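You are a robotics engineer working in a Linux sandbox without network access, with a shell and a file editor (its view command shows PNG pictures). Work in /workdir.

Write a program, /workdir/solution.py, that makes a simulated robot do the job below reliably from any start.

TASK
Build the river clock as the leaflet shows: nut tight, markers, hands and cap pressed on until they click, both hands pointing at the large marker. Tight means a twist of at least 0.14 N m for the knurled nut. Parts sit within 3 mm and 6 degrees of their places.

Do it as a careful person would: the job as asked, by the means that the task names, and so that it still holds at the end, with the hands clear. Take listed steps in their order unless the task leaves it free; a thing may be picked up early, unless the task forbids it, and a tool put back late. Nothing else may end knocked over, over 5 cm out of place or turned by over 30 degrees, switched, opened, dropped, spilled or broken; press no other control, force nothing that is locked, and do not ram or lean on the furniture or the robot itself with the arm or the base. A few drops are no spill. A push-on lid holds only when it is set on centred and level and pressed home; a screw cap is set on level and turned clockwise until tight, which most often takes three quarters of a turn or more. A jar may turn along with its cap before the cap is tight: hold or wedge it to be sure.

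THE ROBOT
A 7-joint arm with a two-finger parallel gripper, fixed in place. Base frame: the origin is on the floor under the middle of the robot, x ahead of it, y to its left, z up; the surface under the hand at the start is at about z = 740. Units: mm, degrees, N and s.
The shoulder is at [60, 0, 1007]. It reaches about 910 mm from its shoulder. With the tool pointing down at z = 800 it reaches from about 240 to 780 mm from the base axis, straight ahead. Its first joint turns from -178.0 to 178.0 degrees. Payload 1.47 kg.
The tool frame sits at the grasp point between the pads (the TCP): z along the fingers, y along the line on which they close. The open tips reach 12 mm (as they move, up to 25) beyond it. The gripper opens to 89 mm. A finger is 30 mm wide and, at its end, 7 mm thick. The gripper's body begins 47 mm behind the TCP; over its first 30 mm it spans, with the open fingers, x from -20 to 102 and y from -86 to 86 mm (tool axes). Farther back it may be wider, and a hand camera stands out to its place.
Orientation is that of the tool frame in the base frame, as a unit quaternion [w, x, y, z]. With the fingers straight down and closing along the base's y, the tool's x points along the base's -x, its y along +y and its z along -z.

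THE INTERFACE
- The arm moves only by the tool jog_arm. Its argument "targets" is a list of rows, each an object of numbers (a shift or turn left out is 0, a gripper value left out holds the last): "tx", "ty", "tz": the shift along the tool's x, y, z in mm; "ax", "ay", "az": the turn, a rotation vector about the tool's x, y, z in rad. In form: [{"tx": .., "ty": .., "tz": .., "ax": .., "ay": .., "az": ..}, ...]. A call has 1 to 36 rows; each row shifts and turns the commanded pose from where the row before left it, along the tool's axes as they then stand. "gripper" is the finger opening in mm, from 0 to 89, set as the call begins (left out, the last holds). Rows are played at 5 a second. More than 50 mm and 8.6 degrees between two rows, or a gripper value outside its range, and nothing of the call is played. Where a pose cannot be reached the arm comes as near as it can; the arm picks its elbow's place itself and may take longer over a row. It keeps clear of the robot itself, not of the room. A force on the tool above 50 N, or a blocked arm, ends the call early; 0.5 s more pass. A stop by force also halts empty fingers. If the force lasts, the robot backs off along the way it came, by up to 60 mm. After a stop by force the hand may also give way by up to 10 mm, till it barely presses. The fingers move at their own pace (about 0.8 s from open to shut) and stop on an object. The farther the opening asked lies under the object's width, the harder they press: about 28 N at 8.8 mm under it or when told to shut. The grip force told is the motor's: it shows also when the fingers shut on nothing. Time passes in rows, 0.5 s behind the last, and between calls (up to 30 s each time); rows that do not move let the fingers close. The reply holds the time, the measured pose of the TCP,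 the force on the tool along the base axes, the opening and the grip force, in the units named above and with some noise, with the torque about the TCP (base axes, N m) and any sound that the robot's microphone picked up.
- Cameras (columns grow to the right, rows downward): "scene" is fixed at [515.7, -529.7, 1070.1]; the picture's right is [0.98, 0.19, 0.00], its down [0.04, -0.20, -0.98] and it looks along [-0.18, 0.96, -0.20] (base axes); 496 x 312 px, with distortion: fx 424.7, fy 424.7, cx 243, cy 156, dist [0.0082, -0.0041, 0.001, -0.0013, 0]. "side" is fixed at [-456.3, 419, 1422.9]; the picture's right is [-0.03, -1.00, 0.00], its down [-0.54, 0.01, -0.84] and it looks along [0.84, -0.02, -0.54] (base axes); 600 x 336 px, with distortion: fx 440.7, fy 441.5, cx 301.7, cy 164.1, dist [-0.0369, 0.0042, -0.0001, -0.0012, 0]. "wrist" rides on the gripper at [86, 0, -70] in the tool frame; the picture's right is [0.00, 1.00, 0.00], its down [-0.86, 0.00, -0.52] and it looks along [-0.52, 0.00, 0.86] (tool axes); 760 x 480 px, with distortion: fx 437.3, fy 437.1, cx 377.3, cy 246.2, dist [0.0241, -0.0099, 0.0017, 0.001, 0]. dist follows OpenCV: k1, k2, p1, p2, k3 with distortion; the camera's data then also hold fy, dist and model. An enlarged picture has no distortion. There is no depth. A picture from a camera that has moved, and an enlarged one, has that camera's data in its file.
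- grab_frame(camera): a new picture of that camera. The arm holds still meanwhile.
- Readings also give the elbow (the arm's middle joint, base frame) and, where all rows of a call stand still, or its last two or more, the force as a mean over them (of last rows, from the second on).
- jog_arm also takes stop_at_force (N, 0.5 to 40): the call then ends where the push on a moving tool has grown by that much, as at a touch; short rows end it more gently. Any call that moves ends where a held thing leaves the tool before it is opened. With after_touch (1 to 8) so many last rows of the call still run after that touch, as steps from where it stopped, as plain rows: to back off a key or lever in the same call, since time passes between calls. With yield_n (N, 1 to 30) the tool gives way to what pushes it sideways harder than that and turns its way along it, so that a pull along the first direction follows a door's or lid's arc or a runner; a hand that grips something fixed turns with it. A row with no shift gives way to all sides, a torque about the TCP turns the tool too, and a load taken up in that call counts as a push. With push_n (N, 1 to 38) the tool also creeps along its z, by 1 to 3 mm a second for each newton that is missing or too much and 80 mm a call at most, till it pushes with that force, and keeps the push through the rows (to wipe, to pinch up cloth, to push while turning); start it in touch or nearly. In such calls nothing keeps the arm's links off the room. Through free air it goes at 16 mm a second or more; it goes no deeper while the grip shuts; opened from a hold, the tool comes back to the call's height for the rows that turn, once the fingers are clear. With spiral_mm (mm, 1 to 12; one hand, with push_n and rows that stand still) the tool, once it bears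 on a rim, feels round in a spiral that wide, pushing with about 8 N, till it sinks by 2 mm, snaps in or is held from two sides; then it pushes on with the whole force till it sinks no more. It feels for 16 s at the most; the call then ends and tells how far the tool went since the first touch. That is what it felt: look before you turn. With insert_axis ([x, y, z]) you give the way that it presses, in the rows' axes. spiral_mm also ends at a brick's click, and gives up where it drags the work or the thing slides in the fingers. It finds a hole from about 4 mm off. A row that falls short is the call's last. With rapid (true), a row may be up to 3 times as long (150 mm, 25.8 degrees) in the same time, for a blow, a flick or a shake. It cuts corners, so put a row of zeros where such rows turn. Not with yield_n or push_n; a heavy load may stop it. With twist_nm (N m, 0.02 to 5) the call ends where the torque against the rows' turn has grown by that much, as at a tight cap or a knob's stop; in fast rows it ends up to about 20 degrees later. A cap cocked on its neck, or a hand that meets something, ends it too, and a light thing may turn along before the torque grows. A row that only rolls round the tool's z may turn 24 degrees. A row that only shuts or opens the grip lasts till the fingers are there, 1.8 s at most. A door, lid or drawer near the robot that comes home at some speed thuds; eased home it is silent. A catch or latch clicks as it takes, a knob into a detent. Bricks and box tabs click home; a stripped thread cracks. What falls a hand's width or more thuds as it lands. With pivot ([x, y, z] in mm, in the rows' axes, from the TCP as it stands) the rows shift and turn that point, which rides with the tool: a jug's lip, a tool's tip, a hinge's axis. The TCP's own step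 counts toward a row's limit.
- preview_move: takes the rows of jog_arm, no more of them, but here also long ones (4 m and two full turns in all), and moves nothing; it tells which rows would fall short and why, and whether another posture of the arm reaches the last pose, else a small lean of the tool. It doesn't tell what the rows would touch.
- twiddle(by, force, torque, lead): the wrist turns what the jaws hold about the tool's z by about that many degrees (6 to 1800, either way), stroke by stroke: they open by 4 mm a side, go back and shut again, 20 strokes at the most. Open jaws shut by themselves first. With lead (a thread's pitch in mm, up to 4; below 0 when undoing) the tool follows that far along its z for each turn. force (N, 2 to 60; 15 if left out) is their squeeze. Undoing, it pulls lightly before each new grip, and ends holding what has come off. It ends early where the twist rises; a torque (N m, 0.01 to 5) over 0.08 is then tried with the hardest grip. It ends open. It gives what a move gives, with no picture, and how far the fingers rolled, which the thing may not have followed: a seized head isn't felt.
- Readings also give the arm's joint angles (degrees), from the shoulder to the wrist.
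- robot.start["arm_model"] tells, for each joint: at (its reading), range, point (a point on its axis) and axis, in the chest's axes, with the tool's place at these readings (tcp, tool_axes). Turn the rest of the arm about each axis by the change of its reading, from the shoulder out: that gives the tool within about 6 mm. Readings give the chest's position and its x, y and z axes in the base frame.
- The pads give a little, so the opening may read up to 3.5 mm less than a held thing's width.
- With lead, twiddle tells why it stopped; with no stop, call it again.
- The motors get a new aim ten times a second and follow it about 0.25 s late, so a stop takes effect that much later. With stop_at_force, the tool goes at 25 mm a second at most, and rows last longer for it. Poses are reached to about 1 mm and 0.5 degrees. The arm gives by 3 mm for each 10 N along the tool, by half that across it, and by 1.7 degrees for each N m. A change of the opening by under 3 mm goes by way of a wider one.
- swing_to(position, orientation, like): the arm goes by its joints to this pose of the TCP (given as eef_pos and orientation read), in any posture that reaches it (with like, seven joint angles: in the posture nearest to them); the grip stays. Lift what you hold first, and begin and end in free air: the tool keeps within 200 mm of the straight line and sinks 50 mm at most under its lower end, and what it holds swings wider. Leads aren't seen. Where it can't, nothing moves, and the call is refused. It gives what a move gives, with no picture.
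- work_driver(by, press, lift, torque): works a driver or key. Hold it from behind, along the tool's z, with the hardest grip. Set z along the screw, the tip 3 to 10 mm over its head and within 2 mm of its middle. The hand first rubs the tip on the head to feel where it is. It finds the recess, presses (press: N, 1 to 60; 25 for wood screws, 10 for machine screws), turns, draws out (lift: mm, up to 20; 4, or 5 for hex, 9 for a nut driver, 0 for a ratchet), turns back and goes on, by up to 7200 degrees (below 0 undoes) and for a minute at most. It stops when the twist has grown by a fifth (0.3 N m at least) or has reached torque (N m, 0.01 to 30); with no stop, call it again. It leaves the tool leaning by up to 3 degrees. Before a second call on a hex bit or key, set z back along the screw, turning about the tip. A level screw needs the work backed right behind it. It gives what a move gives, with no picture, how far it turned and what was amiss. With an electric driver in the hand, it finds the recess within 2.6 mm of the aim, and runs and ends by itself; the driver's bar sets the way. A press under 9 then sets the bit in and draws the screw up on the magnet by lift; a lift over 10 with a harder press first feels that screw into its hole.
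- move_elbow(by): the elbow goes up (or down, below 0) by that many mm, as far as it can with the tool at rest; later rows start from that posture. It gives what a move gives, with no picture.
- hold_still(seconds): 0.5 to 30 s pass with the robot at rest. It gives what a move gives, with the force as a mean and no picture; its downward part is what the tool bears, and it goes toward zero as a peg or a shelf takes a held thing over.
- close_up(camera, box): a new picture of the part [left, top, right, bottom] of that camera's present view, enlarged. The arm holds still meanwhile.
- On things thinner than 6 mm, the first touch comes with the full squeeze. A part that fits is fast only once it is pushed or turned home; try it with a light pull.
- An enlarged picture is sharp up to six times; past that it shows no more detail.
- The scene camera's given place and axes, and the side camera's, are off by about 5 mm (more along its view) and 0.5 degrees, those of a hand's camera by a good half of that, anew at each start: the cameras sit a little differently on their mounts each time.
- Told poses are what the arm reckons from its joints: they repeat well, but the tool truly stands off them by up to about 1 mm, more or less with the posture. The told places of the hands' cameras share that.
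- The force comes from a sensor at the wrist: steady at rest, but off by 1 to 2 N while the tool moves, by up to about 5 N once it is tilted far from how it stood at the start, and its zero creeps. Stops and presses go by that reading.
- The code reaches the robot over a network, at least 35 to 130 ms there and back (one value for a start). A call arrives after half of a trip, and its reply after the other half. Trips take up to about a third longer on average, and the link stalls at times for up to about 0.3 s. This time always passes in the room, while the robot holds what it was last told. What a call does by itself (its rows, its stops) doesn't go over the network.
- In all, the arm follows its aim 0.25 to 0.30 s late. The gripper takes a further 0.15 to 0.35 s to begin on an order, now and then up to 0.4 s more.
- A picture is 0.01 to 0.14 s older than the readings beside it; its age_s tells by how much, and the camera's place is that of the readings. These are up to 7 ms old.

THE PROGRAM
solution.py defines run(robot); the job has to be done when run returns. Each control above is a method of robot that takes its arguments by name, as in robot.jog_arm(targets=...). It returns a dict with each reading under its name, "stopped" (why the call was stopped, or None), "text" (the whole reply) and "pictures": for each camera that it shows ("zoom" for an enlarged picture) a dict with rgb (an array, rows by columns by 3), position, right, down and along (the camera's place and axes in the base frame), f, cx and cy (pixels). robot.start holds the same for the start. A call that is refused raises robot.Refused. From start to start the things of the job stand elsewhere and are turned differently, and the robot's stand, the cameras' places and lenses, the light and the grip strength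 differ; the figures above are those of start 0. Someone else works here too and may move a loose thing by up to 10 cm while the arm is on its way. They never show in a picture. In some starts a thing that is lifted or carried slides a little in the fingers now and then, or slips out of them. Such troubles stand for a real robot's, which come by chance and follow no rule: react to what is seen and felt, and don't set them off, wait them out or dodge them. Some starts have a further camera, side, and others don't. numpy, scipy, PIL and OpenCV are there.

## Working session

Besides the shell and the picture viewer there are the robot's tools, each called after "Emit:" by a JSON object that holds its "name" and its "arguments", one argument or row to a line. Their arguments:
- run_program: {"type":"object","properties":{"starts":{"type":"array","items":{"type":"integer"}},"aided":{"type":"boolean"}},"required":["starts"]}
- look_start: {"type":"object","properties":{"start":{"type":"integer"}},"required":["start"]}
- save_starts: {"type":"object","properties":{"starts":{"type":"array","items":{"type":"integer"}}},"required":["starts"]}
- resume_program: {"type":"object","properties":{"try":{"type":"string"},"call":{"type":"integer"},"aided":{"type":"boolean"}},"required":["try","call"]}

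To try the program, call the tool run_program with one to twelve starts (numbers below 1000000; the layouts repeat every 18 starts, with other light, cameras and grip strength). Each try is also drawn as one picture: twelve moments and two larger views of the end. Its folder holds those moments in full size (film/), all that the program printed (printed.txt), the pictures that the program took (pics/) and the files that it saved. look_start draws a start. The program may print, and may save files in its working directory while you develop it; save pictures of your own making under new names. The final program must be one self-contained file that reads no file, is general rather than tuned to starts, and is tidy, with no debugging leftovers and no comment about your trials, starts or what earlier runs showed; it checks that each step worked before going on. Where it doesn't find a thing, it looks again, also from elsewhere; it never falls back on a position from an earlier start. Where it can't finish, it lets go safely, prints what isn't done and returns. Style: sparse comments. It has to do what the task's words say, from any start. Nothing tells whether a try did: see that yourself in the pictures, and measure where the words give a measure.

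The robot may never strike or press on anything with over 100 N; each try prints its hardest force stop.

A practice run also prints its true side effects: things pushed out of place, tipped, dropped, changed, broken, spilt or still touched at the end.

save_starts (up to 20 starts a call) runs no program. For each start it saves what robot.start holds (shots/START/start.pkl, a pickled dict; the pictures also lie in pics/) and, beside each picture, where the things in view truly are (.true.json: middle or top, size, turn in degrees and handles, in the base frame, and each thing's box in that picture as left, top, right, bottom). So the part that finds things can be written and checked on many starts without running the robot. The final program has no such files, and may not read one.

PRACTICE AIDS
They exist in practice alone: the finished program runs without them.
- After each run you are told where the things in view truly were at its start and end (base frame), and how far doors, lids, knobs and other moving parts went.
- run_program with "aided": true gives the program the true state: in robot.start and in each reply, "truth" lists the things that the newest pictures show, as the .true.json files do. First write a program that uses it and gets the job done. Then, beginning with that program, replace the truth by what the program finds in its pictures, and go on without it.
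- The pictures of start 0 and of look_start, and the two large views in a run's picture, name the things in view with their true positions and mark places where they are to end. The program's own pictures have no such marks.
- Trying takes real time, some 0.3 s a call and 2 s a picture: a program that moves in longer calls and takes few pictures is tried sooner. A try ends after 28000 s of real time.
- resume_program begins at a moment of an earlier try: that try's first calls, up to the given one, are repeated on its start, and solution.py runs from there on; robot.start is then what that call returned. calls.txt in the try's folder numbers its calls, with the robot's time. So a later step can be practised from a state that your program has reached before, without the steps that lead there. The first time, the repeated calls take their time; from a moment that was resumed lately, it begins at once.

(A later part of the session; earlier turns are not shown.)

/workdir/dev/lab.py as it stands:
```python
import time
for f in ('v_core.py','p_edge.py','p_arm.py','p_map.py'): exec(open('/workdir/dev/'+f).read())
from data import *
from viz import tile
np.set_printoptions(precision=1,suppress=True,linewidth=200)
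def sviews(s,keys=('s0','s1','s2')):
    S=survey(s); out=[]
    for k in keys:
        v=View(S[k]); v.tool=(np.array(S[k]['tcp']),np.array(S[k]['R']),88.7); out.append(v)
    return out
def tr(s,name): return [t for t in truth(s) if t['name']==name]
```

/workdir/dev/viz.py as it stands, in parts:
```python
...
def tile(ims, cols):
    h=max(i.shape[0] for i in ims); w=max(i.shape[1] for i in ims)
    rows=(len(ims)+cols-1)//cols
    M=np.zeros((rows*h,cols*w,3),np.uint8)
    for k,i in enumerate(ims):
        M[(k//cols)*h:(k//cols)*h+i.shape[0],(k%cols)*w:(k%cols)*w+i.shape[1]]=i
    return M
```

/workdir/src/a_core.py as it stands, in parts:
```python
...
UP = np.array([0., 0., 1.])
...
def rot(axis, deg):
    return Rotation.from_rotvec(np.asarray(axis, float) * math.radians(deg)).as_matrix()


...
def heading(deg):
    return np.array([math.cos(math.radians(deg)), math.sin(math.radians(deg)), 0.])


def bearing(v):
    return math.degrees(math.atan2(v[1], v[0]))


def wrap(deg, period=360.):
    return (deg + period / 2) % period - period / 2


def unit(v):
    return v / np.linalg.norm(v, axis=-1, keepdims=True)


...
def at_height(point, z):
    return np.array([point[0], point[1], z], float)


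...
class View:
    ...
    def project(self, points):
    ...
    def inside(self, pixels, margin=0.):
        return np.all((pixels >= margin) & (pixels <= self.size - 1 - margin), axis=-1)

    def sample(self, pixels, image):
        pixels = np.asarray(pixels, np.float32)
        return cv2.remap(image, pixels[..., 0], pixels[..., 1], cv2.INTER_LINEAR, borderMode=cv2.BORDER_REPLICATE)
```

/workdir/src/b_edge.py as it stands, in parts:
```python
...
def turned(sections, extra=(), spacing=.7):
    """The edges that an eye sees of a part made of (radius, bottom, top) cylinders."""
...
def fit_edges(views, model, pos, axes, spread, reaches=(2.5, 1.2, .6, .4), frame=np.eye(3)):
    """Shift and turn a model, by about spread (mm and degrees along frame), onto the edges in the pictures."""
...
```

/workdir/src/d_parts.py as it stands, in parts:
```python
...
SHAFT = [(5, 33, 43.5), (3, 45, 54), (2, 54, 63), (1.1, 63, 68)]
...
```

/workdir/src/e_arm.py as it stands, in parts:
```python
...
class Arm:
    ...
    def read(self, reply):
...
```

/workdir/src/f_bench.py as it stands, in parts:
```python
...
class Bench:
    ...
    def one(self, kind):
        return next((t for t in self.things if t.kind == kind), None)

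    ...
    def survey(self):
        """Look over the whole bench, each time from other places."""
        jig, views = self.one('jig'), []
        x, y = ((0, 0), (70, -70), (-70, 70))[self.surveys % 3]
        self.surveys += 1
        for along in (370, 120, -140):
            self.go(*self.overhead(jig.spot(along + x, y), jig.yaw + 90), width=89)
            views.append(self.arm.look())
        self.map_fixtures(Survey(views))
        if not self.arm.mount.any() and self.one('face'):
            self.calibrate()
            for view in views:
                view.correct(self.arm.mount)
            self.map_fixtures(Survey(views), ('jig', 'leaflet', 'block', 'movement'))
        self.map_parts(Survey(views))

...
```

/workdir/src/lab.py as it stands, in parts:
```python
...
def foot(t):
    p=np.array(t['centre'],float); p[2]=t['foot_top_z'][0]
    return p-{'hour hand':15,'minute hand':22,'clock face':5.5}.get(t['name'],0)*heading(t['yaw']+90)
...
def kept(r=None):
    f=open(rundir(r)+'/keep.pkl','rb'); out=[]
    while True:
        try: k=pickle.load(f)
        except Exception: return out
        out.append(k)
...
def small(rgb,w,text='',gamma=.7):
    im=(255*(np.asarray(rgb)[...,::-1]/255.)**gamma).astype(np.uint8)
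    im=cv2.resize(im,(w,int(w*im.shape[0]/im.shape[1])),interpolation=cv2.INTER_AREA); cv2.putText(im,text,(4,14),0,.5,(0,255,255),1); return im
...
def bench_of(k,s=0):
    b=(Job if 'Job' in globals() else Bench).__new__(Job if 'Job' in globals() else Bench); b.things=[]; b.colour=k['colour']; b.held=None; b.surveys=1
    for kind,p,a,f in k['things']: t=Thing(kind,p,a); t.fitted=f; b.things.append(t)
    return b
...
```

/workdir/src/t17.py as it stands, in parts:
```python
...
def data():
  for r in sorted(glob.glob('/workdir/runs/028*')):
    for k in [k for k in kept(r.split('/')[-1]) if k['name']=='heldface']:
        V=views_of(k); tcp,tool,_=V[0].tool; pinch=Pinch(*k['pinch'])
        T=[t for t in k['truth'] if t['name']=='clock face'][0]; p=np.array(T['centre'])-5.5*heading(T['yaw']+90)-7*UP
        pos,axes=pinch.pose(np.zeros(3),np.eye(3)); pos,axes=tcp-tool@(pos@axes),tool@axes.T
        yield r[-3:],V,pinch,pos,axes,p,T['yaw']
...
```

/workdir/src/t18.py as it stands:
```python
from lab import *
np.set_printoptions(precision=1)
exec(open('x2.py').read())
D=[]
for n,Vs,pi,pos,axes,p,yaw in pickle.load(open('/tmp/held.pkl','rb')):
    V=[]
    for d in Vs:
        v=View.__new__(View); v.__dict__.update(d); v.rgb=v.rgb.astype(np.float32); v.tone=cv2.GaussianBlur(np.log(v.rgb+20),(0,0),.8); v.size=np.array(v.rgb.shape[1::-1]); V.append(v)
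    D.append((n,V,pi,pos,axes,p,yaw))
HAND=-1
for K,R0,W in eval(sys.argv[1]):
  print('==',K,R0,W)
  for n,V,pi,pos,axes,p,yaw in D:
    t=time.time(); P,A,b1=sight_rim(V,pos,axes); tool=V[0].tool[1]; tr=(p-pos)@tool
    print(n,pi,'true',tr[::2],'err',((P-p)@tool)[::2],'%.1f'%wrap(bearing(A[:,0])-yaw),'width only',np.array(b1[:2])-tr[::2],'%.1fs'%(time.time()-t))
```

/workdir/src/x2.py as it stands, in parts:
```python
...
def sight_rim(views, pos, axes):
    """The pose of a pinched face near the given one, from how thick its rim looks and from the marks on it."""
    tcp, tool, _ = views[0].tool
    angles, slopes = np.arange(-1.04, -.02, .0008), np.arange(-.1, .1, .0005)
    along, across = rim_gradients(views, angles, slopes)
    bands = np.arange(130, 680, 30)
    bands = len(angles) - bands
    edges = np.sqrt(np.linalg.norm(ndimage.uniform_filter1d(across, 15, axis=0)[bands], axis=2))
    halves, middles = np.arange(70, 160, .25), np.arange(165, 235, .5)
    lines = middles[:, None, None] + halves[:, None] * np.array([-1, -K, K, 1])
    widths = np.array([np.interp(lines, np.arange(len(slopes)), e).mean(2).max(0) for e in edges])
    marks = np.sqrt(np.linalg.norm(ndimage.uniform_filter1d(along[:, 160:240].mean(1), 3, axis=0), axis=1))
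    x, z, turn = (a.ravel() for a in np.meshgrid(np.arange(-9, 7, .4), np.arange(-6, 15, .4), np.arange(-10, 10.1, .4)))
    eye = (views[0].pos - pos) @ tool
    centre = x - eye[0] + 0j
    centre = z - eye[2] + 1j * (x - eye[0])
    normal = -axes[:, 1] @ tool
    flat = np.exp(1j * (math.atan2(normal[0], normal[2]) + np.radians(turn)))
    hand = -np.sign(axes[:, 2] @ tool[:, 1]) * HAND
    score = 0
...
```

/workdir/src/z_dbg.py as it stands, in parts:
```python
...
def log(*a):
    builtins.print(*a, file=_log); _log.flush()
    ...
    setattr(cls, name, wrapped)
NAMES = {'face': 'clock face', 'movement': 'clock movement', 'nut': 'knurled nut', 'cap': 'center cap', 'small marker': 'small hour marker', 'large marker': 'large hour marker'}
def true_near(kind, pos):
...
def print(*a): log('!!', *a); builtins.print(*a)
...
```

```bash
cd /workdir/src; sed -i 's/np.arange(-.1, .1, .0005)/np.arange(-.12, .12, .0005)/; s/np.arange(165, 235, .5)/np.arange(165, 315, .5)/; s/along\[:, 160:240\]/along[:, 210:270]/' x2.py; python3 t18.py '[(.88,84.2,8),(.86,84.2,20)]'; python3 - <<'E'
import sys; sys.argv=['','[]']
exec(open('t18.py').read())
ims=[]
for n,V,pi,pos,axes,p,yaw in D:
    v=V[2]; ims.append(small(v.rgb[150:200,240:520],700,n,.6))
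cv2.imwrite('/workdir/m1.png',tile(ims,2))
E
```

```text
== 0.88 84.2 8
108 (240, -1) true [-1.4  4.9] err [ 0.4 -0.1] 0.0 width only [ 0.  -1.7] 0.9s
109 (195, 1) true [-1.4  3.5] err [3.6 0.1] 3.1 width only [-0.8 -2.3] 0.7s
110 (195, 1) true [-1.5  1.6] err [4.9 0. ] 3.5 width only [ 0.1 -1.2] 0.8s
115 (165, -1) true [-0.2  1.4] err [ 0.4 -0.2] -0.8 width only [-0.  -1.4] 0.7s
116 (335, -1) true [-0.7  2.7] err [ 2.1 -0.3] -2.6 width only [ 0.1 -2.7] 0.7s
118 (240, -1) true [-2.3  4.3] err [ 0.5 -1.5] 0.3 width only [ 0.5 -1.9] 0.7s
119 (240, -1) true [-2.8  3.1] err [1.4 0.5] 0.4 width only [1.4 0.1] 0.8s
121 (185, 1) true [-2.3  1.3] err [ 0.5 -0.1] 0.2 width only [ 1.7 -0.1] 0.7s
124 (240, -1) true [-1.1  7.6] err [ 0.1 -2. ] -4.0 width only [ 0.9 -4. ] 0.7s
140 (240, -1) true [-0.6  4.5] err [-0.4 -0.5] -0.1 width only [-0.  -1.3] 0.8s
148 (240, -1) true [-1.1  5.1] err [-1.1 -1.1] 0.4 width only [-1.1 -1.9] 0.7s
t21 (280, 1) true [ 0.6 -0.7] err [-2.4  0.7] -1.1 width only [-2.   0.3] 0.8s
== 0.86 84.2 20
108 (240, -1) true [-1.4  4.9] err [0.  6.3] -0.8 width only [-0.4  5.5] 0.7s
109 (195, 1) true [-1.4  3.5] err [3.6 0.1] 3.1 width only [-0.8 -2.7] 0.7s
110 (195, 1) true [-1.5  1.6] err [4.9 0. ] 3.5 width only [ 2.5 -7.6] 0.9s
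115 (165, -1) true [-0.2  1.4] err [ 1.6 -1. ] -2.8 width only [-0.  -2.2] 0.8s
116 (335, -1) true [-0.7  2.7] err [-1.1  4.1] -1.0 width only [ 1.3 -3.1] 0.8s
118 (240, -1) true [-2.3  4.3] err [0.1 4.9] 2.3 width only [4.9 8.1] 0.8s
119 (240, -1) true [-2.8  3.1] err [1.  6.9] -0.8 width only [ 0.2 -1.9] 0.8s
121 (185, 1) true [-2.3  1.3] err [ 0.5 -0.1] 0.2 width only [-0.3 -3.7] 0.7s
124 (240, -1) true [-1.1  7.6] err [-0.3  3.6] -0.8 width only [5.3 6.4] 0.8s
140 (240, -1) true [-0.6  4.5] err [-0.  -0.5] -0.5 width only [-0.4 -1.3] 0.8s
148 (240, -1) true [-1.1  5.1] err [-1.9  5.7] -0.4 width only [-1.9  5.3] 0.8s
t21 (280, 1) true [ 0.6 -0.7] err [-3.2  7.1] -0.3 width only [-3.2  7.1] 0.7s
```

View /workdir/m1.png

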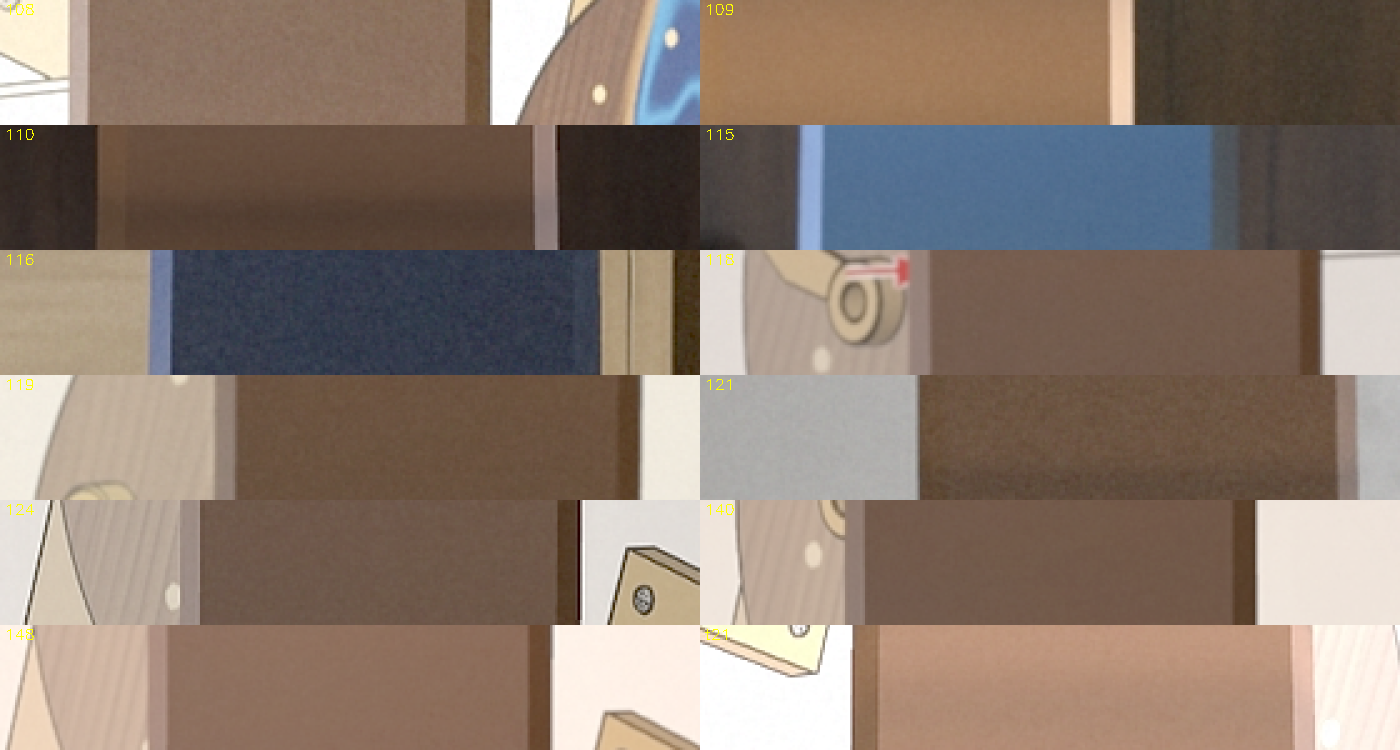

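```bash
cd /workdir/src; python3 - <<'E'
import sys; sys.argv=['','[]']
exec(open('t18.py').read())
for n,V,pi,pos,axes,p,yaw in D:
    v=V[0]; a=np.arange(-90,270,.05); out=np.array([heading(x+yaw) for x in a]); P=p+7*UP+85*out
    px=v.project(P); ok=v.inside(px,1)&(((v.pos-P)*out).sum(1)>5)
    s=v.sample(px[None],v.rgb)[0]; d=np.log(s[:,2]+4)-np.log(s[:,0]+4); m=d>-.08
    tool=v.tool[1]
    # silhouette error
    print(n,pi,yaw,[round(float(x),1) for x in a[1:][(m[1:]!=m[:-1])&ok[1:]&ok[:-1]]][:6], 'nominal yaw %.1f'%bearing(axes[:,0]))
E
python3 t18.py '[(.893,84.2,8)]'
```

```text
108 (240, -1) -44.0 [] nominal yaw -44.8
109 (195, 1) -46.0 [182.7, 215.3] nominal yaw -44.9
110 (195, 1) -46.0 [181.6, 213.7] nominal yaw -44.9
115 (165, -1) -45.0 [138.1, 180.8, 211.4, 240.9] nominal yaw -45.0
116 (335, -1) -45.0 [2.6, 27.7] nominal yaw -45.2
118 (240, -1) -45.0 [] nominal yaw -45.5
119 (240, -1) -45.0 [] nominal yaw -45.4
121 (185, 1) -46.0 [180.6, 211.0] nominal yaw -45.0
124 (240, -1) -44.0 [] nominal yaw -44.8
140 (240, -1) -44.0 [-30.6] nominal yaw -44.9
148 (240, -1) -44.0 [-34.6] nominal yaw -44.8
t21 (280, 1) -45.0 [213.3] nominal yaw -44.9
== 0.893 84.2 8
108 (240, -1) true [-1.4  4.9] err [ 0.4 -0.1] 0.0 width only [ 0.8 -0.1] 0.9s
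109 (195, 1) true [-1.4  3.5] err [3.6 0.1] 3.1 width only [-0.8 -1.9] 0.7s
110 (195, 1) true [-1.5  1.6] err [4.9 0. ] 3.5 width only [ 0.1 -0.8] 0.7s
115 (165, -1) true [-0.2  1.4] err [ 0.4 -0.2] -0.8 width only [-0.  -0.6] 0.7s
116 (335, -1) true [-0.7  2.7] err [ 2.1 -0.3] -2.6 width only [ 0.1 -1.5] 0.7s
118 (240, -1) true [-2.3  4.3] err [ 0.5 -1.5] 0.3 width only [ 0.5 -1.1] 0.7s
119 (240, -1) true [-2.8  3.1] err [1.4 0.5] 0.4 width only [1.4 0.9] 0.7s
121 (185, 1) true [-2.3  1.3] err [ 0.5 -0.1] 0.2 width only [1.7 0.3] 0.7s
124 (240, -1) true [-1.1  7.6] err [ 0.1 -2. ] -4.0 width only [ 0.5 -3.2] 0.7s
140 (240, -1) true [-0.6  4.5] err [-0.4 -0.5] -0.1 width only [-0.  -0.9] 0.7s
148 (240, -1) true [-1.1  5.1] err [-1.1 -1.1] 0.4 width only [-1.1 -1.1] 0.7s
t21 (280, 1) true [ 0.6 -0.7] err [-2.4  1.1] -1.1 width only [-2.   1.9] 0.7s
```

```bash
cd /workdir/src; cat > x2.py <<'E'
def rim_gradients(views, angles, slopes):
    """Changes of tone along and across the rim, on a fan of rays in the plane of the pinch; later views take over."""
    rays = np.stack(np.broadcast_arrays(np.sin(angles)[:, None], slopes, np.cos(angles)[:, None]), -1) @ views[0].tool[1].T
    gradients = np.zeros((2, *rays.shape), np.float32)
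    for view in views:
        pixels = view.project(view.pos + 100 * rays)
        seen = view.inside(pixels, 4)
        gradients[:, seen] = np.array(np.gradient(view.sample(pixels, view.tone), axis=(0, 1)))[:, seen]
    return gradients


def sight_rim(views, pos, axes):
    """The pose of a pinched face near the given one, from how thick its rim looks and from the marks on it."""
    tool, angles, slopes = views[0].tool[1], np.arange(-1.04, -.02, .0008), np.arange(-.12, .12, .0005)
    along, across = rim_gradients(views, angles, slopes)

    def strength(gradient, size):
        return np.linalg.norm(ndimage.uniform_filter1d(gradient, size, axis=0), axis=-1) ** .5

    left, marks, right = (strength(along[:, np.abs(slopes - s) < .015].mean(1), 3) for s in (-.1, 0, .1))
    x, z, turn = (a.ravel() for a in np.meshgrid(np.arange(-9, 7, .4), np.arange(-6, 15, .4), np.arange(-10, 10.1, .4)))
    # Places in the plane are complex numbers: the tool's z and x, from the camera.
    plane = tool[:, 2] + 1j * tool[:, 0]
    centre, flat = (pos - views[0].pos) @ plane + z + 1j * x, -axes[:, 1] @ plane * np.exp(1j * np.radians(turn))
    score = -PR * (turn / 10) ** 2
    bands, halves = np.flatnonzero((angles > -.56) & (angles < TOP))[::25], np.arange(.035, .08, .0001)
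    lines = np.arange(-.04, .04, .00025)[:, None, None] + halves[:, None] * np.array([-1, -.893, .893, 1])
    for angle, edges in zip(angles[bands], strength(across, 15)[bands]):
        c, n = centre * np.exp(-1j * angle), flat * np.exp(-1j * angle)
        to_flat = (n.real < -.2) * ((c * n.conj()).real + 73.2) / np.minimum(n.real, -.2)
        depth = np.maximum(c.real - np.sqrt(np.maximum(84.2 ** 2 - c.imag ** 2, 0)), to_flat)
        score += np.interp(TH / depth, halves, np.interp(lines, slopes, edges).mean(2).max(0)) * W / len(bands)
    for mark in (3.8, 28.6, 180.7, 211.7, 240.5, 299.5):
        out = flat * np.exp(1j * math.radians(mark - 270) * (axes[:, 2] @ tool[:, 1]))
        score += np.interp(np.angle(centre + 85 * out), angles, marks, 0, 0) * ((centre * out.conj()).real < -100)
    for side in (-1, 1):
        out = np.exp(1j * (np.angle(centre) + side * np.arccos(-85 / np.abs(centre))))
        cut = np.abs(np.angle(out / flat)) < math.radians(29.5)
        corner = np.max([side * np.angle(centre + 85 * flat * np.exp(1j * math.radians(a))) for a in (-29.5, 29.5)], 0)
        score += 2 * np.interp(np.where(cut, side * corner, np.angle(centre + 85 * out)), angles, np.minimum(marks - np.minimum(left, right), CAP), 0, 0)
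    best = score.argmax()
    return pos + tool @ [x[best], 0, z[best]], rot(tool[:, 1], turn[best]) @ axes
E
python3 - <<'E'
s=open('t18.py').read(); s=s[:s.index('HAND=-1')]+'''
for W,PR,CAP,TOP,TH in eval(sys.argv[1]):
  out=[]
  for n,V,pi,pos,axes,p,yaw in D:
    P,A=sight_rim(V,pos,axes); tool=V[0].tool[1]
    out.append('%.1f,%.1f,%.0f'%(*((P-p)@tool)[::2],wrap(bearing(A[:,0])-yaw)))
  print(W,PR,CAP,TOP,TH,'|',*out)
'''
open('t18.py','w').write(s)
E
python3 t18.py '[(8,0,9,-.12,7),(8,.1,.2,-.12,7),(15,.1,.2,-.12,7.03),(15,.1,.15,-.1,7.05),(30,.1,.2,-.1,7.05),(5,.2,.2,-.1,7.05)]'
```

```text
8 0 9 -0.12 7 | 0.4,-0.1,0 -0.8,-1.9,-2 -0.3,-1.2,-1 0.4,-0.2,-1 2.1,-0.3,-3 0.5,-1.5,0 1.4,0.5,0 0.5,-0.1,0 0.1,-2.0,-4 -0.4,-0.5,-0 -1.1,-1.1,0 -2.4,1.1,-1
8 0.1 0.2 -0.12 7 | 0.4,-0.1,0 -0.0,-0.7,2 0.5,-0.8,1 0.4,-0.2,-1 2.1,-0.3,-3 0.1,-1.5,1 1.4,0.5,0 0.9,-0.1,0 0.5,-2.4,-0 -0.0,-0.9,-0 -0.3,-0.3,-1 -2.4,1.1,-1
15 0.1 0.2 -0.12 7.03 | 0.0,-0.1,0 -0.8,-0.7,0 -0.3,-0.8,0 -0.0,0.2,-0 0.5,-0.7,-1 0.1,-1.5,1 1.0,0.9,0 0.9,-0.1,0 0.5,-2.4,-0 -0.0,-0.5,-1 -1.1,-0.3,-0 -2.4,1.9,-1
15 0.1 0.15 -0.1 7.05 | 0.0,-0.1,0 -0.8,-0.7,0 -0.3,-0.4,1 -0.0,0.6,-0 0.9,0.5,-2 0.1,-1.5,1 1.0,0.9,0 0.5,-0.1,0 0.5,-2.4,-0 -0.4,-0.5,-0 -1.1,-0.3,-0 -2.4,2.3,-1
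30 0.1 0.2 -0.1 7.05 | 0.0,-0.1,0 -0.8,-0.7,0 -0.3,-0.4,1 -0.0,0.2,-0 0.5,-0.3,-1 0.1,-1.1,1 1.0,0.9,0 0.5,-0.1,0 0.5,-2.4,-0 -0.4,-0.5,-0 -1.1,0.1,-0 -2.4,2.3,-1
5 0.2 0.2 -0.1 7.05 | 0.0,-0.1,0 -0.8,-0.7,0 -0.3,-0.4,1 -0.0,0.2,-0 0.9,0.5,-2 7.3,4.1,1 1.0,0.9,0 0.5,-0.1,0 0.5,-2.4,-0 -0.4,-0.5,-0 -1.1,0.1,-0 -2.4,2.3,-1
```

```bash
cd /workdir/src; python3 - <<'E'
import sys; sys.argv=['','[]']
exec(open('t18.py').read())
W,PR,CAP,TOP,TH=20,.1,.2,-.1,7.05
for n,V,pi,pos,axes,p,yaw in D:
    k=[k for k in kept('028_start'+n.replace('t','')) if k['name']=='heldface'][0]; m=bench_of(k).one('movement'); tool=V[0].tool[1]
    T=[t for t in k['truth'] if t['name']=='clock movement']; tm=foot(T[0]) if T else m.pos*np.nan
    P,A=sight_rim(V,pos,axes); out=[]
    ray=unit(at_height(m.pos-V[0].pos,0)); F=np.array([ray,np.cross(UP,ray),UP]).T
    for views,model,sp in (([V[0],V[2]],movement_edges,[3,3,3,0,0,0]),([V[2]],turned([(5,19,43.5)]+SHAFT[1:],spacing=.3),[0,3,3,0,0,0])):
        f=fit_edges(views,model,m.pos,m.axes,sp,(3,2,1.2,.6,.4),F); out.append('%s %.2f'%((f.pos-tm)@F,f.share))
    print(n,pi,'face err',(P-p)@F[:,:2],'| known shaft err',(m.pos-tm)@F[:,:2],'| fits',*out)
E
```

```text
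108 (240, -1) face err [-0.1  0. ] | known shaft err [-0.1 -0.6] | fits [ 1.9 -0.4 -1.5] 0.52 [-0.1 -0.4 -1. ] 0.60
109 (195, 1) face err [-0.2 -1.1] | known shaft err [-0.1 -0.6] | fits [ 1.9 -1.6 -1.4] 0.46 [-0.1 -1.6 -0.6] 0.57
110 (195, 1) face err [-0.2 -0.4] | known shaft err [ 0.5 -1.3] | fits [ 1.6 -1.  -1.4] 0.52 [ 0.5 -1.  -0.9] 0.60
115 (165, -1) face err [ 0.2 -0.1] | known shaft err [ 0.9 -0.7] | fits [-0.7  0.4  1.2] 0.45 [0.9 0.4 0.9] 0.61
116 (335, -1) face err [-0.5 -0.3] | known shaft err [-0.4  0.7] | fits [ 2.1  0.6 -2.4] 0.51 [-0.4  0.6 -1.7] 0.61
118 (240, -1) face err [-1.   0.5] | known shaft err [-0.7 -0.1] | fits [ 1.9  0.6 -1.3] 0.47 [-0.7  0.6 -0.5] 0.55
119 (240, -1) face err [ 0.2 -1.3] | known shaft err [ 0.4 -1.6] | fits [ 2.7 -1.5 -2.1] 0.43 [ 0.4 -1.5 -1.3] 0.57
121 (185, 1) face err [-0.3  0.4] | known shaft err [0.3 0.5] | fits [ 2.6 -0.1 -0.9] 0.53 [ 0.3 -0.1 -0.2] 0.64
124 (240, -1) face err [-2.3  0.8] | known shaft err [-0.9  0.9] | fits [ 0.6  1.1 -3. ] 0.52 [-0.9  1.2 -2.7] 0.60
140 (240, -1) face err [-0.2  0.6] | known shaft err [-0.3 -0.1] | fits [ 2.3  0.8 -1.2] 0.52 [-0.3  0.9 -0.7] 0.60
148 (240, -1) face err [0.7 0.9] | known shaft err [0.7 1.1] | fits [ 3.1  2.  -0.8] 0.50 [ 0.7  2.1 -0.1] 0.55
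t21 (280, 1) face err [ 3.2 -0.6] | known shaft err [ 1.1 -0.8] | fits [-1.  -1.   1.7] 0.48 [ 1.1 -1.   0.7] 0.61
```

```bash
cd /workdir; grep -m3 '^\* face\|^\* locate' runs/028_start124/log.txt | cut -c1-170; for s in 148 121; do echo == $s; grep -B9 -A2 -m1 '!!' runs/028_start$s/log.txt | cut -c1-230; done; echo == 110; grep -v '^    ' runs/028_start110/log.txt | grep -B22 -m1 '!!'  | cut -c1-200
```

```text
* face True 308.66,668.17,763.99 -24.50 [8, 6, 5, 8] TRUE-est 2.0,0.8,0.0 yaw -25.0 tilt 0 mount -1.561,-0.620,-2.388,-0.127,0.355,-0.128
* locate True movement 643.9,103.2,739.3 37.0 axis 0.0,0.0,1.0 TRUE-est 1.1,-0.2,0.7 yaw 37.0 tilt 0
* face True 308.63,668.35,763.82 -24.52 [7] TRUE-est 2.0,0.7,0.2 yaw -25.0 tilt 0
== 148
 #249 369 go<close_ups 663.6,-1.2,819.2 y70.0,-0.1 d 1.0,0.2,-1.0 F 0.2,-0.3,0.0 T 0.00,0.00,-0.02 w 40.0 0
 #251 372 go<close_ups 662.4,-0.3,820.5 y0.3,0.1 d 0.1,0.2,0.3 F 0.2,-0.1,0.2 T 0.00,0.06,-0.01 w 40.0 0
* locate True small marker 665.1,1.7,740.6 0.0 axis 0.0,0.0,1.0 TRUE-est -1.1,-0.7,-0.6 yaw 164.0 tilt 0
 #253 374 go<take 665.0,1.8,787.9 y0.0,0.1 d -0.1,0.1,-0.3 F 0.2,0.1,-0.2 T -0.03,0.03,-0.01 w 25.2 0
 #254 375 take<fetch 665.6,1.6,774.8 y0.0,0.1 d 0.5,-0.1,-0.4 F 0.1,0.1,0.3 T -0.03,0.02,-0.01 w 25.2 0
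 #255 377 grip<take 665.6,1.6,774.8 y0.0,0.1 d 0.5,-0.1,-0.4 F 0.1,0.0,0.2 T -0.03,0.01,-0.01 w 12.5 27
 #256 378 take<fetch 665.1,1.7,797.8 y0.0,0.1 d 0.0,0.0,0.6 F -0.3,0.2,0.1 T -0.04,-0.04,-0.01 w 12.5 28
* hold small marker -0.6,0.0,34.2 fit -0.7,-0.0,0.9 turn 0.0,-2.1,0.0 0.75 TRUE-est -0.6,-0.8,-0.6 yaw 164.0 tilt 0
 #258 380 go<lower 584.6,233.3,816.0 y24.6,0.2 d 70.1,-198.6,-6.1 F -0.7,4.0,1.8 T -0.39,-0.06,-0.02 w 0.0 21 stopped in row 8: the held thing left the tool; the commanded pose is now the measured one
!! marker at 9: the arm was stopped on its way
 #259 381 recover 585.9,226.2,854.6 y23.9,-0.0 d 1.3,-7.1,-1.4 F 0.1,0.2,0.2 T -0.03,0.02,-0.02 w 0.0 21
 #260 385 go<survey 759.8,-8.2,1135.2 y44.4,30.9 d -1.2,-8.5,-0.8 F 0.3,-1.0,-0.5 T 0.16,0.01,0.06 w 88.9 0
== 121
 #197 308 go<close_ups 515.8,280.9,820.6 y101.8,0.1 d -0.2,0.4,-0.0 F 0.0,0.3,-0.5 T -0.04,0.00,0.00 w 39.7 0
 #199 311 go<close_ups 514.0,281.3,820.1 y31.8,0.1 d -0.2,0.2,-0.5 F -0.3,0.1,-0.3 T -0.01,-0.03,0.00 w 39.7 0
* locate True small marker 515.4,282.8,740.8 0.0 axis 0.0,0.0,1.0 TRUE-est -0.4,0.2,-0.8 yaw 141.0 tilt 0
 #201 313 go<take 515.5,283.2,788.5 y31.8,-0.0 d 0.1,0.4,0.1 F 0.1,0.4,-0.8 T -0.02,-0.03,-0.01 w 24.3 0
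 #202 314 take<fetch 515.0,282.6,775.8 y31.8,-0.0 d -0.4,-0.2,0.4 F 0.0,0.6,-0.3 T -0.09,0.00,0.00 w 24.3 0
 #203 316 grip<take 515.0,282.6,775.8 y31.8,-0.0 d -0.4,-0.2,0.4 F -0.1,0.5,-0.2 T -0.10,0.01,0.01 w 12.4 28
 #204 316 take<fetch 515.3,282.5,797.9 y31.8,-0.0 d -0.1,-0.3,0.5 F 0.0,0.4,-0.5 T -0.06,-0.01,-0.01 w 12.4 28
* hold small marker 0.5,0.0,35.0 fit -0.3,0.4,-0.6 turn -0.0,-2.3,-0.0 0.78 TRUE-est -0.7,0.3,-0.9 yaw 141.0 tilt 0
 #206 319 go<lower 491.0,375.6,825.7 y45.0,-0.1 d -0.1,0.7,2.6 F -0.4,-0.1,-0.5 T 0.01,-0.07,0.00 w 0.0 23 stopped in row 7: the held thing left the tool; the commanded pose is now the measured one
!! marker at 3: the arm was stopped on its way
 #207 320 recover 491.1,375.4,865.4 y45.0,-0.3 d 0.1,-0.2,-0.3 F 0.1,0.2,-0.4 T -0.04,0.02,0.00 w 0.0 23
 #208 325 go<survey 686.1,33.9,1136.6 y45.1,31.0 d 0.4,0.7,0.7 F -0.1,0.2,-0.4 T 0.01,-0.07,-0.05 w 88.8 0
== 110
 #234 416 let_go<press_home 440.3,270.3,836.7 y45.0,-0.1 d 0.3,0.0,0.4 F -0.2,0.1,-0.1 T -0.03,-0.02,0.02 w 22.1 0
 #235 418 go<close_ups 438.8,274.5,865.9 y115.0,-0.1 d 0.1,0.0,-0.4 F -0.3,-0.1,-0.1 T 0.01,-0.04,0.01 w 50.0 0
 #237 422 go<close_ups 443.4,273.0,866.5 y44.7,0.1 d 0.0,-0.3,0.2 F -0.1,-0.2,-0.1 T 0.03,-0.05,0.02 w 50.0 0
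* seated small marker 0.3,-0.1,-0.5 0.0 0.71 TRUE-est 0.8,0.5,-1.3 yaw 32.0 tilt 0
 #239 423 go<look_at_face 501.1,331.6,899.1 y44.7,0.0 d -1.1,0.2,0.1 F 0.1,0.3,0.2 T -0.01,0.01,0.02 w 79.9 0
* face True 484.16,314.11,770.03 -45.31 [8] TRUE-est 0.9,-0.0,-0.0 yaw -45.0 tilt 0
 #241 427 go<close_ups 753.9,134.8,818.3 y82.2,12.3 d 1.0,-0.2,-0.4 F 0.2,-0.5,0.4 T -0.01,-0.05,0.02 w 40.1 0
 #243 430 go<close_ups 739.5,147.3,818.3 y12.4,12.2 d 0.1,0.1,-0.4 F -0.3,-0.4,-0.1 T 0.02,-0.03,0.03 w 40.1 0
* locate False stud 754.8,150.8,740.0 0.0 axis 0.0,0.0,1.0 
 #245 434 go<survey 718.9,-73.1,1136.0 y44.8,30.9 d -0.4,0.4,-0.2 F -0.5,-0.2,0.4 T -0.01,-0.04,0.04 w 88.7 0
 #247 437 go<survey 542.9,104.2,1136.4 y44.8,30.9 d 0.1,0.7,0.2 F -0.5,0.0,-0.1 T 0.00,-0.03,0.06 w 88.7 0
 #249 439 go<survey 358.6,287.1,1134.7 y45.1,31.0 d -0.6,-0.6,-1.5 F -0.5,0.1,0.3 T -0.01,-0.05,0.04 w 88.7 0
parts 6.0s
 #251 450 go<close_ups 267.8,478.3,820.5 y61.7,-0.1 d 0.3,0.5,0.1 F -0.1,-0.1,-0.3 T -0.01,-0.01,0.02 w 39.4 0
 #253 454 go<close_ups 267.0,478.9,820.5 y-8.4,0.1 d 0.3,0.3,0.1 F -0.1,-0.1,-0.1 T 0.04,-0.02,0.02 w 39.4 0
* locate False stud 267.7,478.7,740.0 0.0 axis 0.0,0.0,1.0 
 #255 456 go<close_ups 358.9,537.0,819.9 y5.7,0.3 d 0.1,-1.4,-0.5 F 0.4,0.1,0.1 T 0.04,-0.05,0.03 w 39.4 0
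 #257 459 go<close_ups 359.5,538.5,821.0 y76.0,0.2 d -0.2,0.7,0.6 F -0.2,-0.3,0.1 T 0.02,-0.05,0.03 w 39.4 0
* locate True cap 361.9,531.7,746.0 32.2 axis 0.8,0.5,0.0 TRUE-est 293.1,-446.7,-6.0 yaw -156.0 tilt 0
 #259 464 go<close_ups 732.8,96.6,819.5 y78.3,-0.2 d 1.0,0.8,-0.9 F 0.2,-0.8,0.1 T 0.00,-0.02,0.01 w 39.4 0
 #261 467 go<close_ups 730.5,96.8,820.8 y8.3,0.1 d -0.3,0.5,0.4 F -0.0,-0.0,-0.1 T 0.02,-0.04,0.02 w 39.4 0
* locate True small marker 728.0,90.0,745.5 45.2 axis 0.7,0.7,0.0 TRUE-est 6.0,8.0,-8.5 yaw -24.0 tilt 90
!! marker at 9: not upright
```

```bash
cd /workdir; echo == 116; grep -v '^    ' runs/028_start116/log.txt | grep -B7 -m2 '!!' | cut -c1-200; echo == 115; grep  'hour hand' runs/028_start115/log.txt | head -5 | cut -c1-200; grep -h '^\* hold' runs/028_start{21,140,115,148,110}/log.txt | awk '{print}' | cut -c8-120 | sed 's/TRUE-est/T/' | awk '{ for(i=1;i<=NF;i++) if($i=="fit"){split($(i+1),a,","); split($(i+3),b,","); if ((a[1]*.86+a[3]*.52+.5)^2>.8 || (b[2]+1.5)^2>9 || $(i+4)<.4) print} }'
```

```text
== 116
 #75 122 go<close_ups 509.3,67.2,840.1 y102.5,0.2 d 0.4,-0.5,1.1 F 0.1,-0.5,-0.2 T 0.01,-0.02,0.00 w 40.0 0
 #77 125 go<close_ups 508.6,68.0,839.3 y32.4,-0.1 d 0.3,-0.1,0.3 F -0.0,0.1,-0.1 T -0.01,0.02,-0.01 w 40.0 0
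* locate True washer 509.4,69.6,765.8 0.0 axis 0.0,0.0,1.0 TRUE-est 0.6,0.4,0.2 yaw -135.0 tilt 0
 #79 127 go<take 509.3,69.5,797.9 y32.5,0.2 d -0.1,-0.1,-0.5 F 0.1,0.0,-0.3 T 0.00,0.00,-0.01 w 49.6 2
 #80 128 take<fetch 509.5,69.4,790.0 y32.5,0.2 d 0.1,-0.2,0.6 F -0.1,0.0,-0.3 T 0.00,-0.01,-0.01 w 38.0 0
 #81 130 grip<take 510.0,69.3,791.0 y32.5,-0.0 d 0.6,-0.3,1.6 F -0.4,-0.4,2.1 T -0.02,0.10,0.00 w 0.0 22
 #82 131 grip<take 509.4,69.6,789.2 y32.5,-0.0 d 0.0,0.0,-0.2 F -0.1,-0.4,1.8 T 0.04,-0.03,0.00 w 38.0 0
!! washer: the fingers missed the washer
--
 #94 158 go<close_ups 502.6,77.3,839.1 y102.6,0.1 d 0.2,0.0,0.1 F 0.2,-0.6,-0.2 T 0.05,0.00,-0.01 w 39.6 0
 #96 161 go<close_ups 501.6,77.6,839.1 y32.4,0.0 d -0.2,-0.0,0.1 F -0.1,0.0,-0.1 T 0.01,0.00,-0.01 w 39.6 0
* locate True washer 504.2,80.0,766.1 0.0 axis 0.0,0.0,1.0 TRUE-est 0.8,-1.0,-9.1 yaw -128.0 tilt 28
 #98 162 go<take 504.1,80.1,798.8 y32.4,0.0 d -0.1,0.1,0.2 F 0.3,-0.1,-0.6 T 0.03,0.01,-0.01 w 37.6 0
 #99 164 take<fetch 504.0,80.3,789.7 y32.4,0.0 d -0.2,0.3,0.1 F -0.2,-0.1,-0.1 T 0.02,-0.02,-0.01 w 37.6 0
 #100 165 grip<take 504.2,80.1,789.8 y32.4,0.0 d 0.0,0.1,0.2 F 0.0,-0.2,0.2 T 0.01,-0.02,-0.01 w 0.0 23
 #101 166 grip<take 504.1,80.1,789.8 y32.4,0.0 d -0.1,0.1,0.2 F -0.1,-0.0,0.1 T 0.01,0.00,-0.01 w 38.0 0
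!! washer: the fingers missed the washer
== 115
    hour hand 774.2,319.2,740.0 yaw 89.2  
    hour hand 239.8,410.3,740.0 yaw 52.9  
* locate False hour hand 239.8,410.3,740.0 52.9 axis 0.0,0.0,1.0 TRUE-est 534.2,-90.3,0.0 yaw 0.0 tilt 0
    hour hand 772.5,342.3,740.0 yaw -94.7  
    hour hand 687.8,65.7,740.0 yaw -112.1  
movement -0.3,0.0,30.3 fit -2.4,-0.1,0.6 turn -0.0,-0.7,-0.0 0.42 T -1.1,0.8,2.3 yaw -45.0 tilt 0
nut 0.0,-0.0,27.7 fit -2.1,0.4,2.7 turn -0.0,2.5,-0.0 0.83 T -1.2,0.1,0.0 yaw 175.0 tilt 0
nut 0.0,-0.0,27.7 fit -1.8,0.1,2.3 turn 0.0,2.8,-0.0 0.85 T -1.1,0.6,-0.3 yaw -54.0 tilt 0
movement 0.6,-0.0,30.5 fit -3.0,-0.3,1.6 turn -0.0,-0.7,-0.0 0.43 T -0.7,0.1,0.8 yaw 45.0 tilt 0
nut 0.0,0.0,27.5 fit -2.3,0.1,2.7 turn -0.0,1.6,-0.0 0.80 T 0.5,-0.5,-0.2 yaw 100.0 tilt 0
movement -0.5,0.0,30.8 fit -2.2,0.0,0.9 turn 0.0,-0.0,-0.0 0.47 T -0.5,0.3,0.2 yaw -159.0 tilt 0
small marker -0.1,-0.0,34.4 fit -2.3,0.3,3.3 turn 0.0,4.5,-0.0 0.78 T -0.1,0.7,-0.9 yaw 63.0 tilt 0
small marker -0.5,-0.0,34.4 fit -2.0,-0.1,3.4 turn 0.0,4.3,0.0 0.77 T 0.2,0.1,-1.1 yaw 155.0 tilt 1
movement -1.1,0.0,30.5 fit 0.3,0.1,1.0 turn 0.0,1.1,-0.0 0.39 T 0.8,-1.0,-4.8 yaw -52.0 tilt 1
movement -0.1,0.0,29.7 fit -2.6,-0.1,1.4 turn 0.0,-0.6,-0.0 0.45 T -0.2,-0.9,1.0 yaw -45.0 tilt 0
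nut -0.2,-0.0,28.1 fit -2.8,0.3,2.3 turn 0.0,1.6,0.0 0.87 T -0.3,-0.5,0.5 yaw -123.0 tilt 0
nut -0.2,-0.0,28.1 fit -3.4,0.6,2.7 turn -0.0,-1.0,-0.0 0.78 T 0.3,-0.8,0.3 yaw 1.0 tilt 0
nut 0.1,-0.0,27.8 fit -2.9,0.3,2.6 turn -0.0,2.1,0.0 0.82 T 0.7,0.3,0.2 yaw -85.0 tilt 0
```

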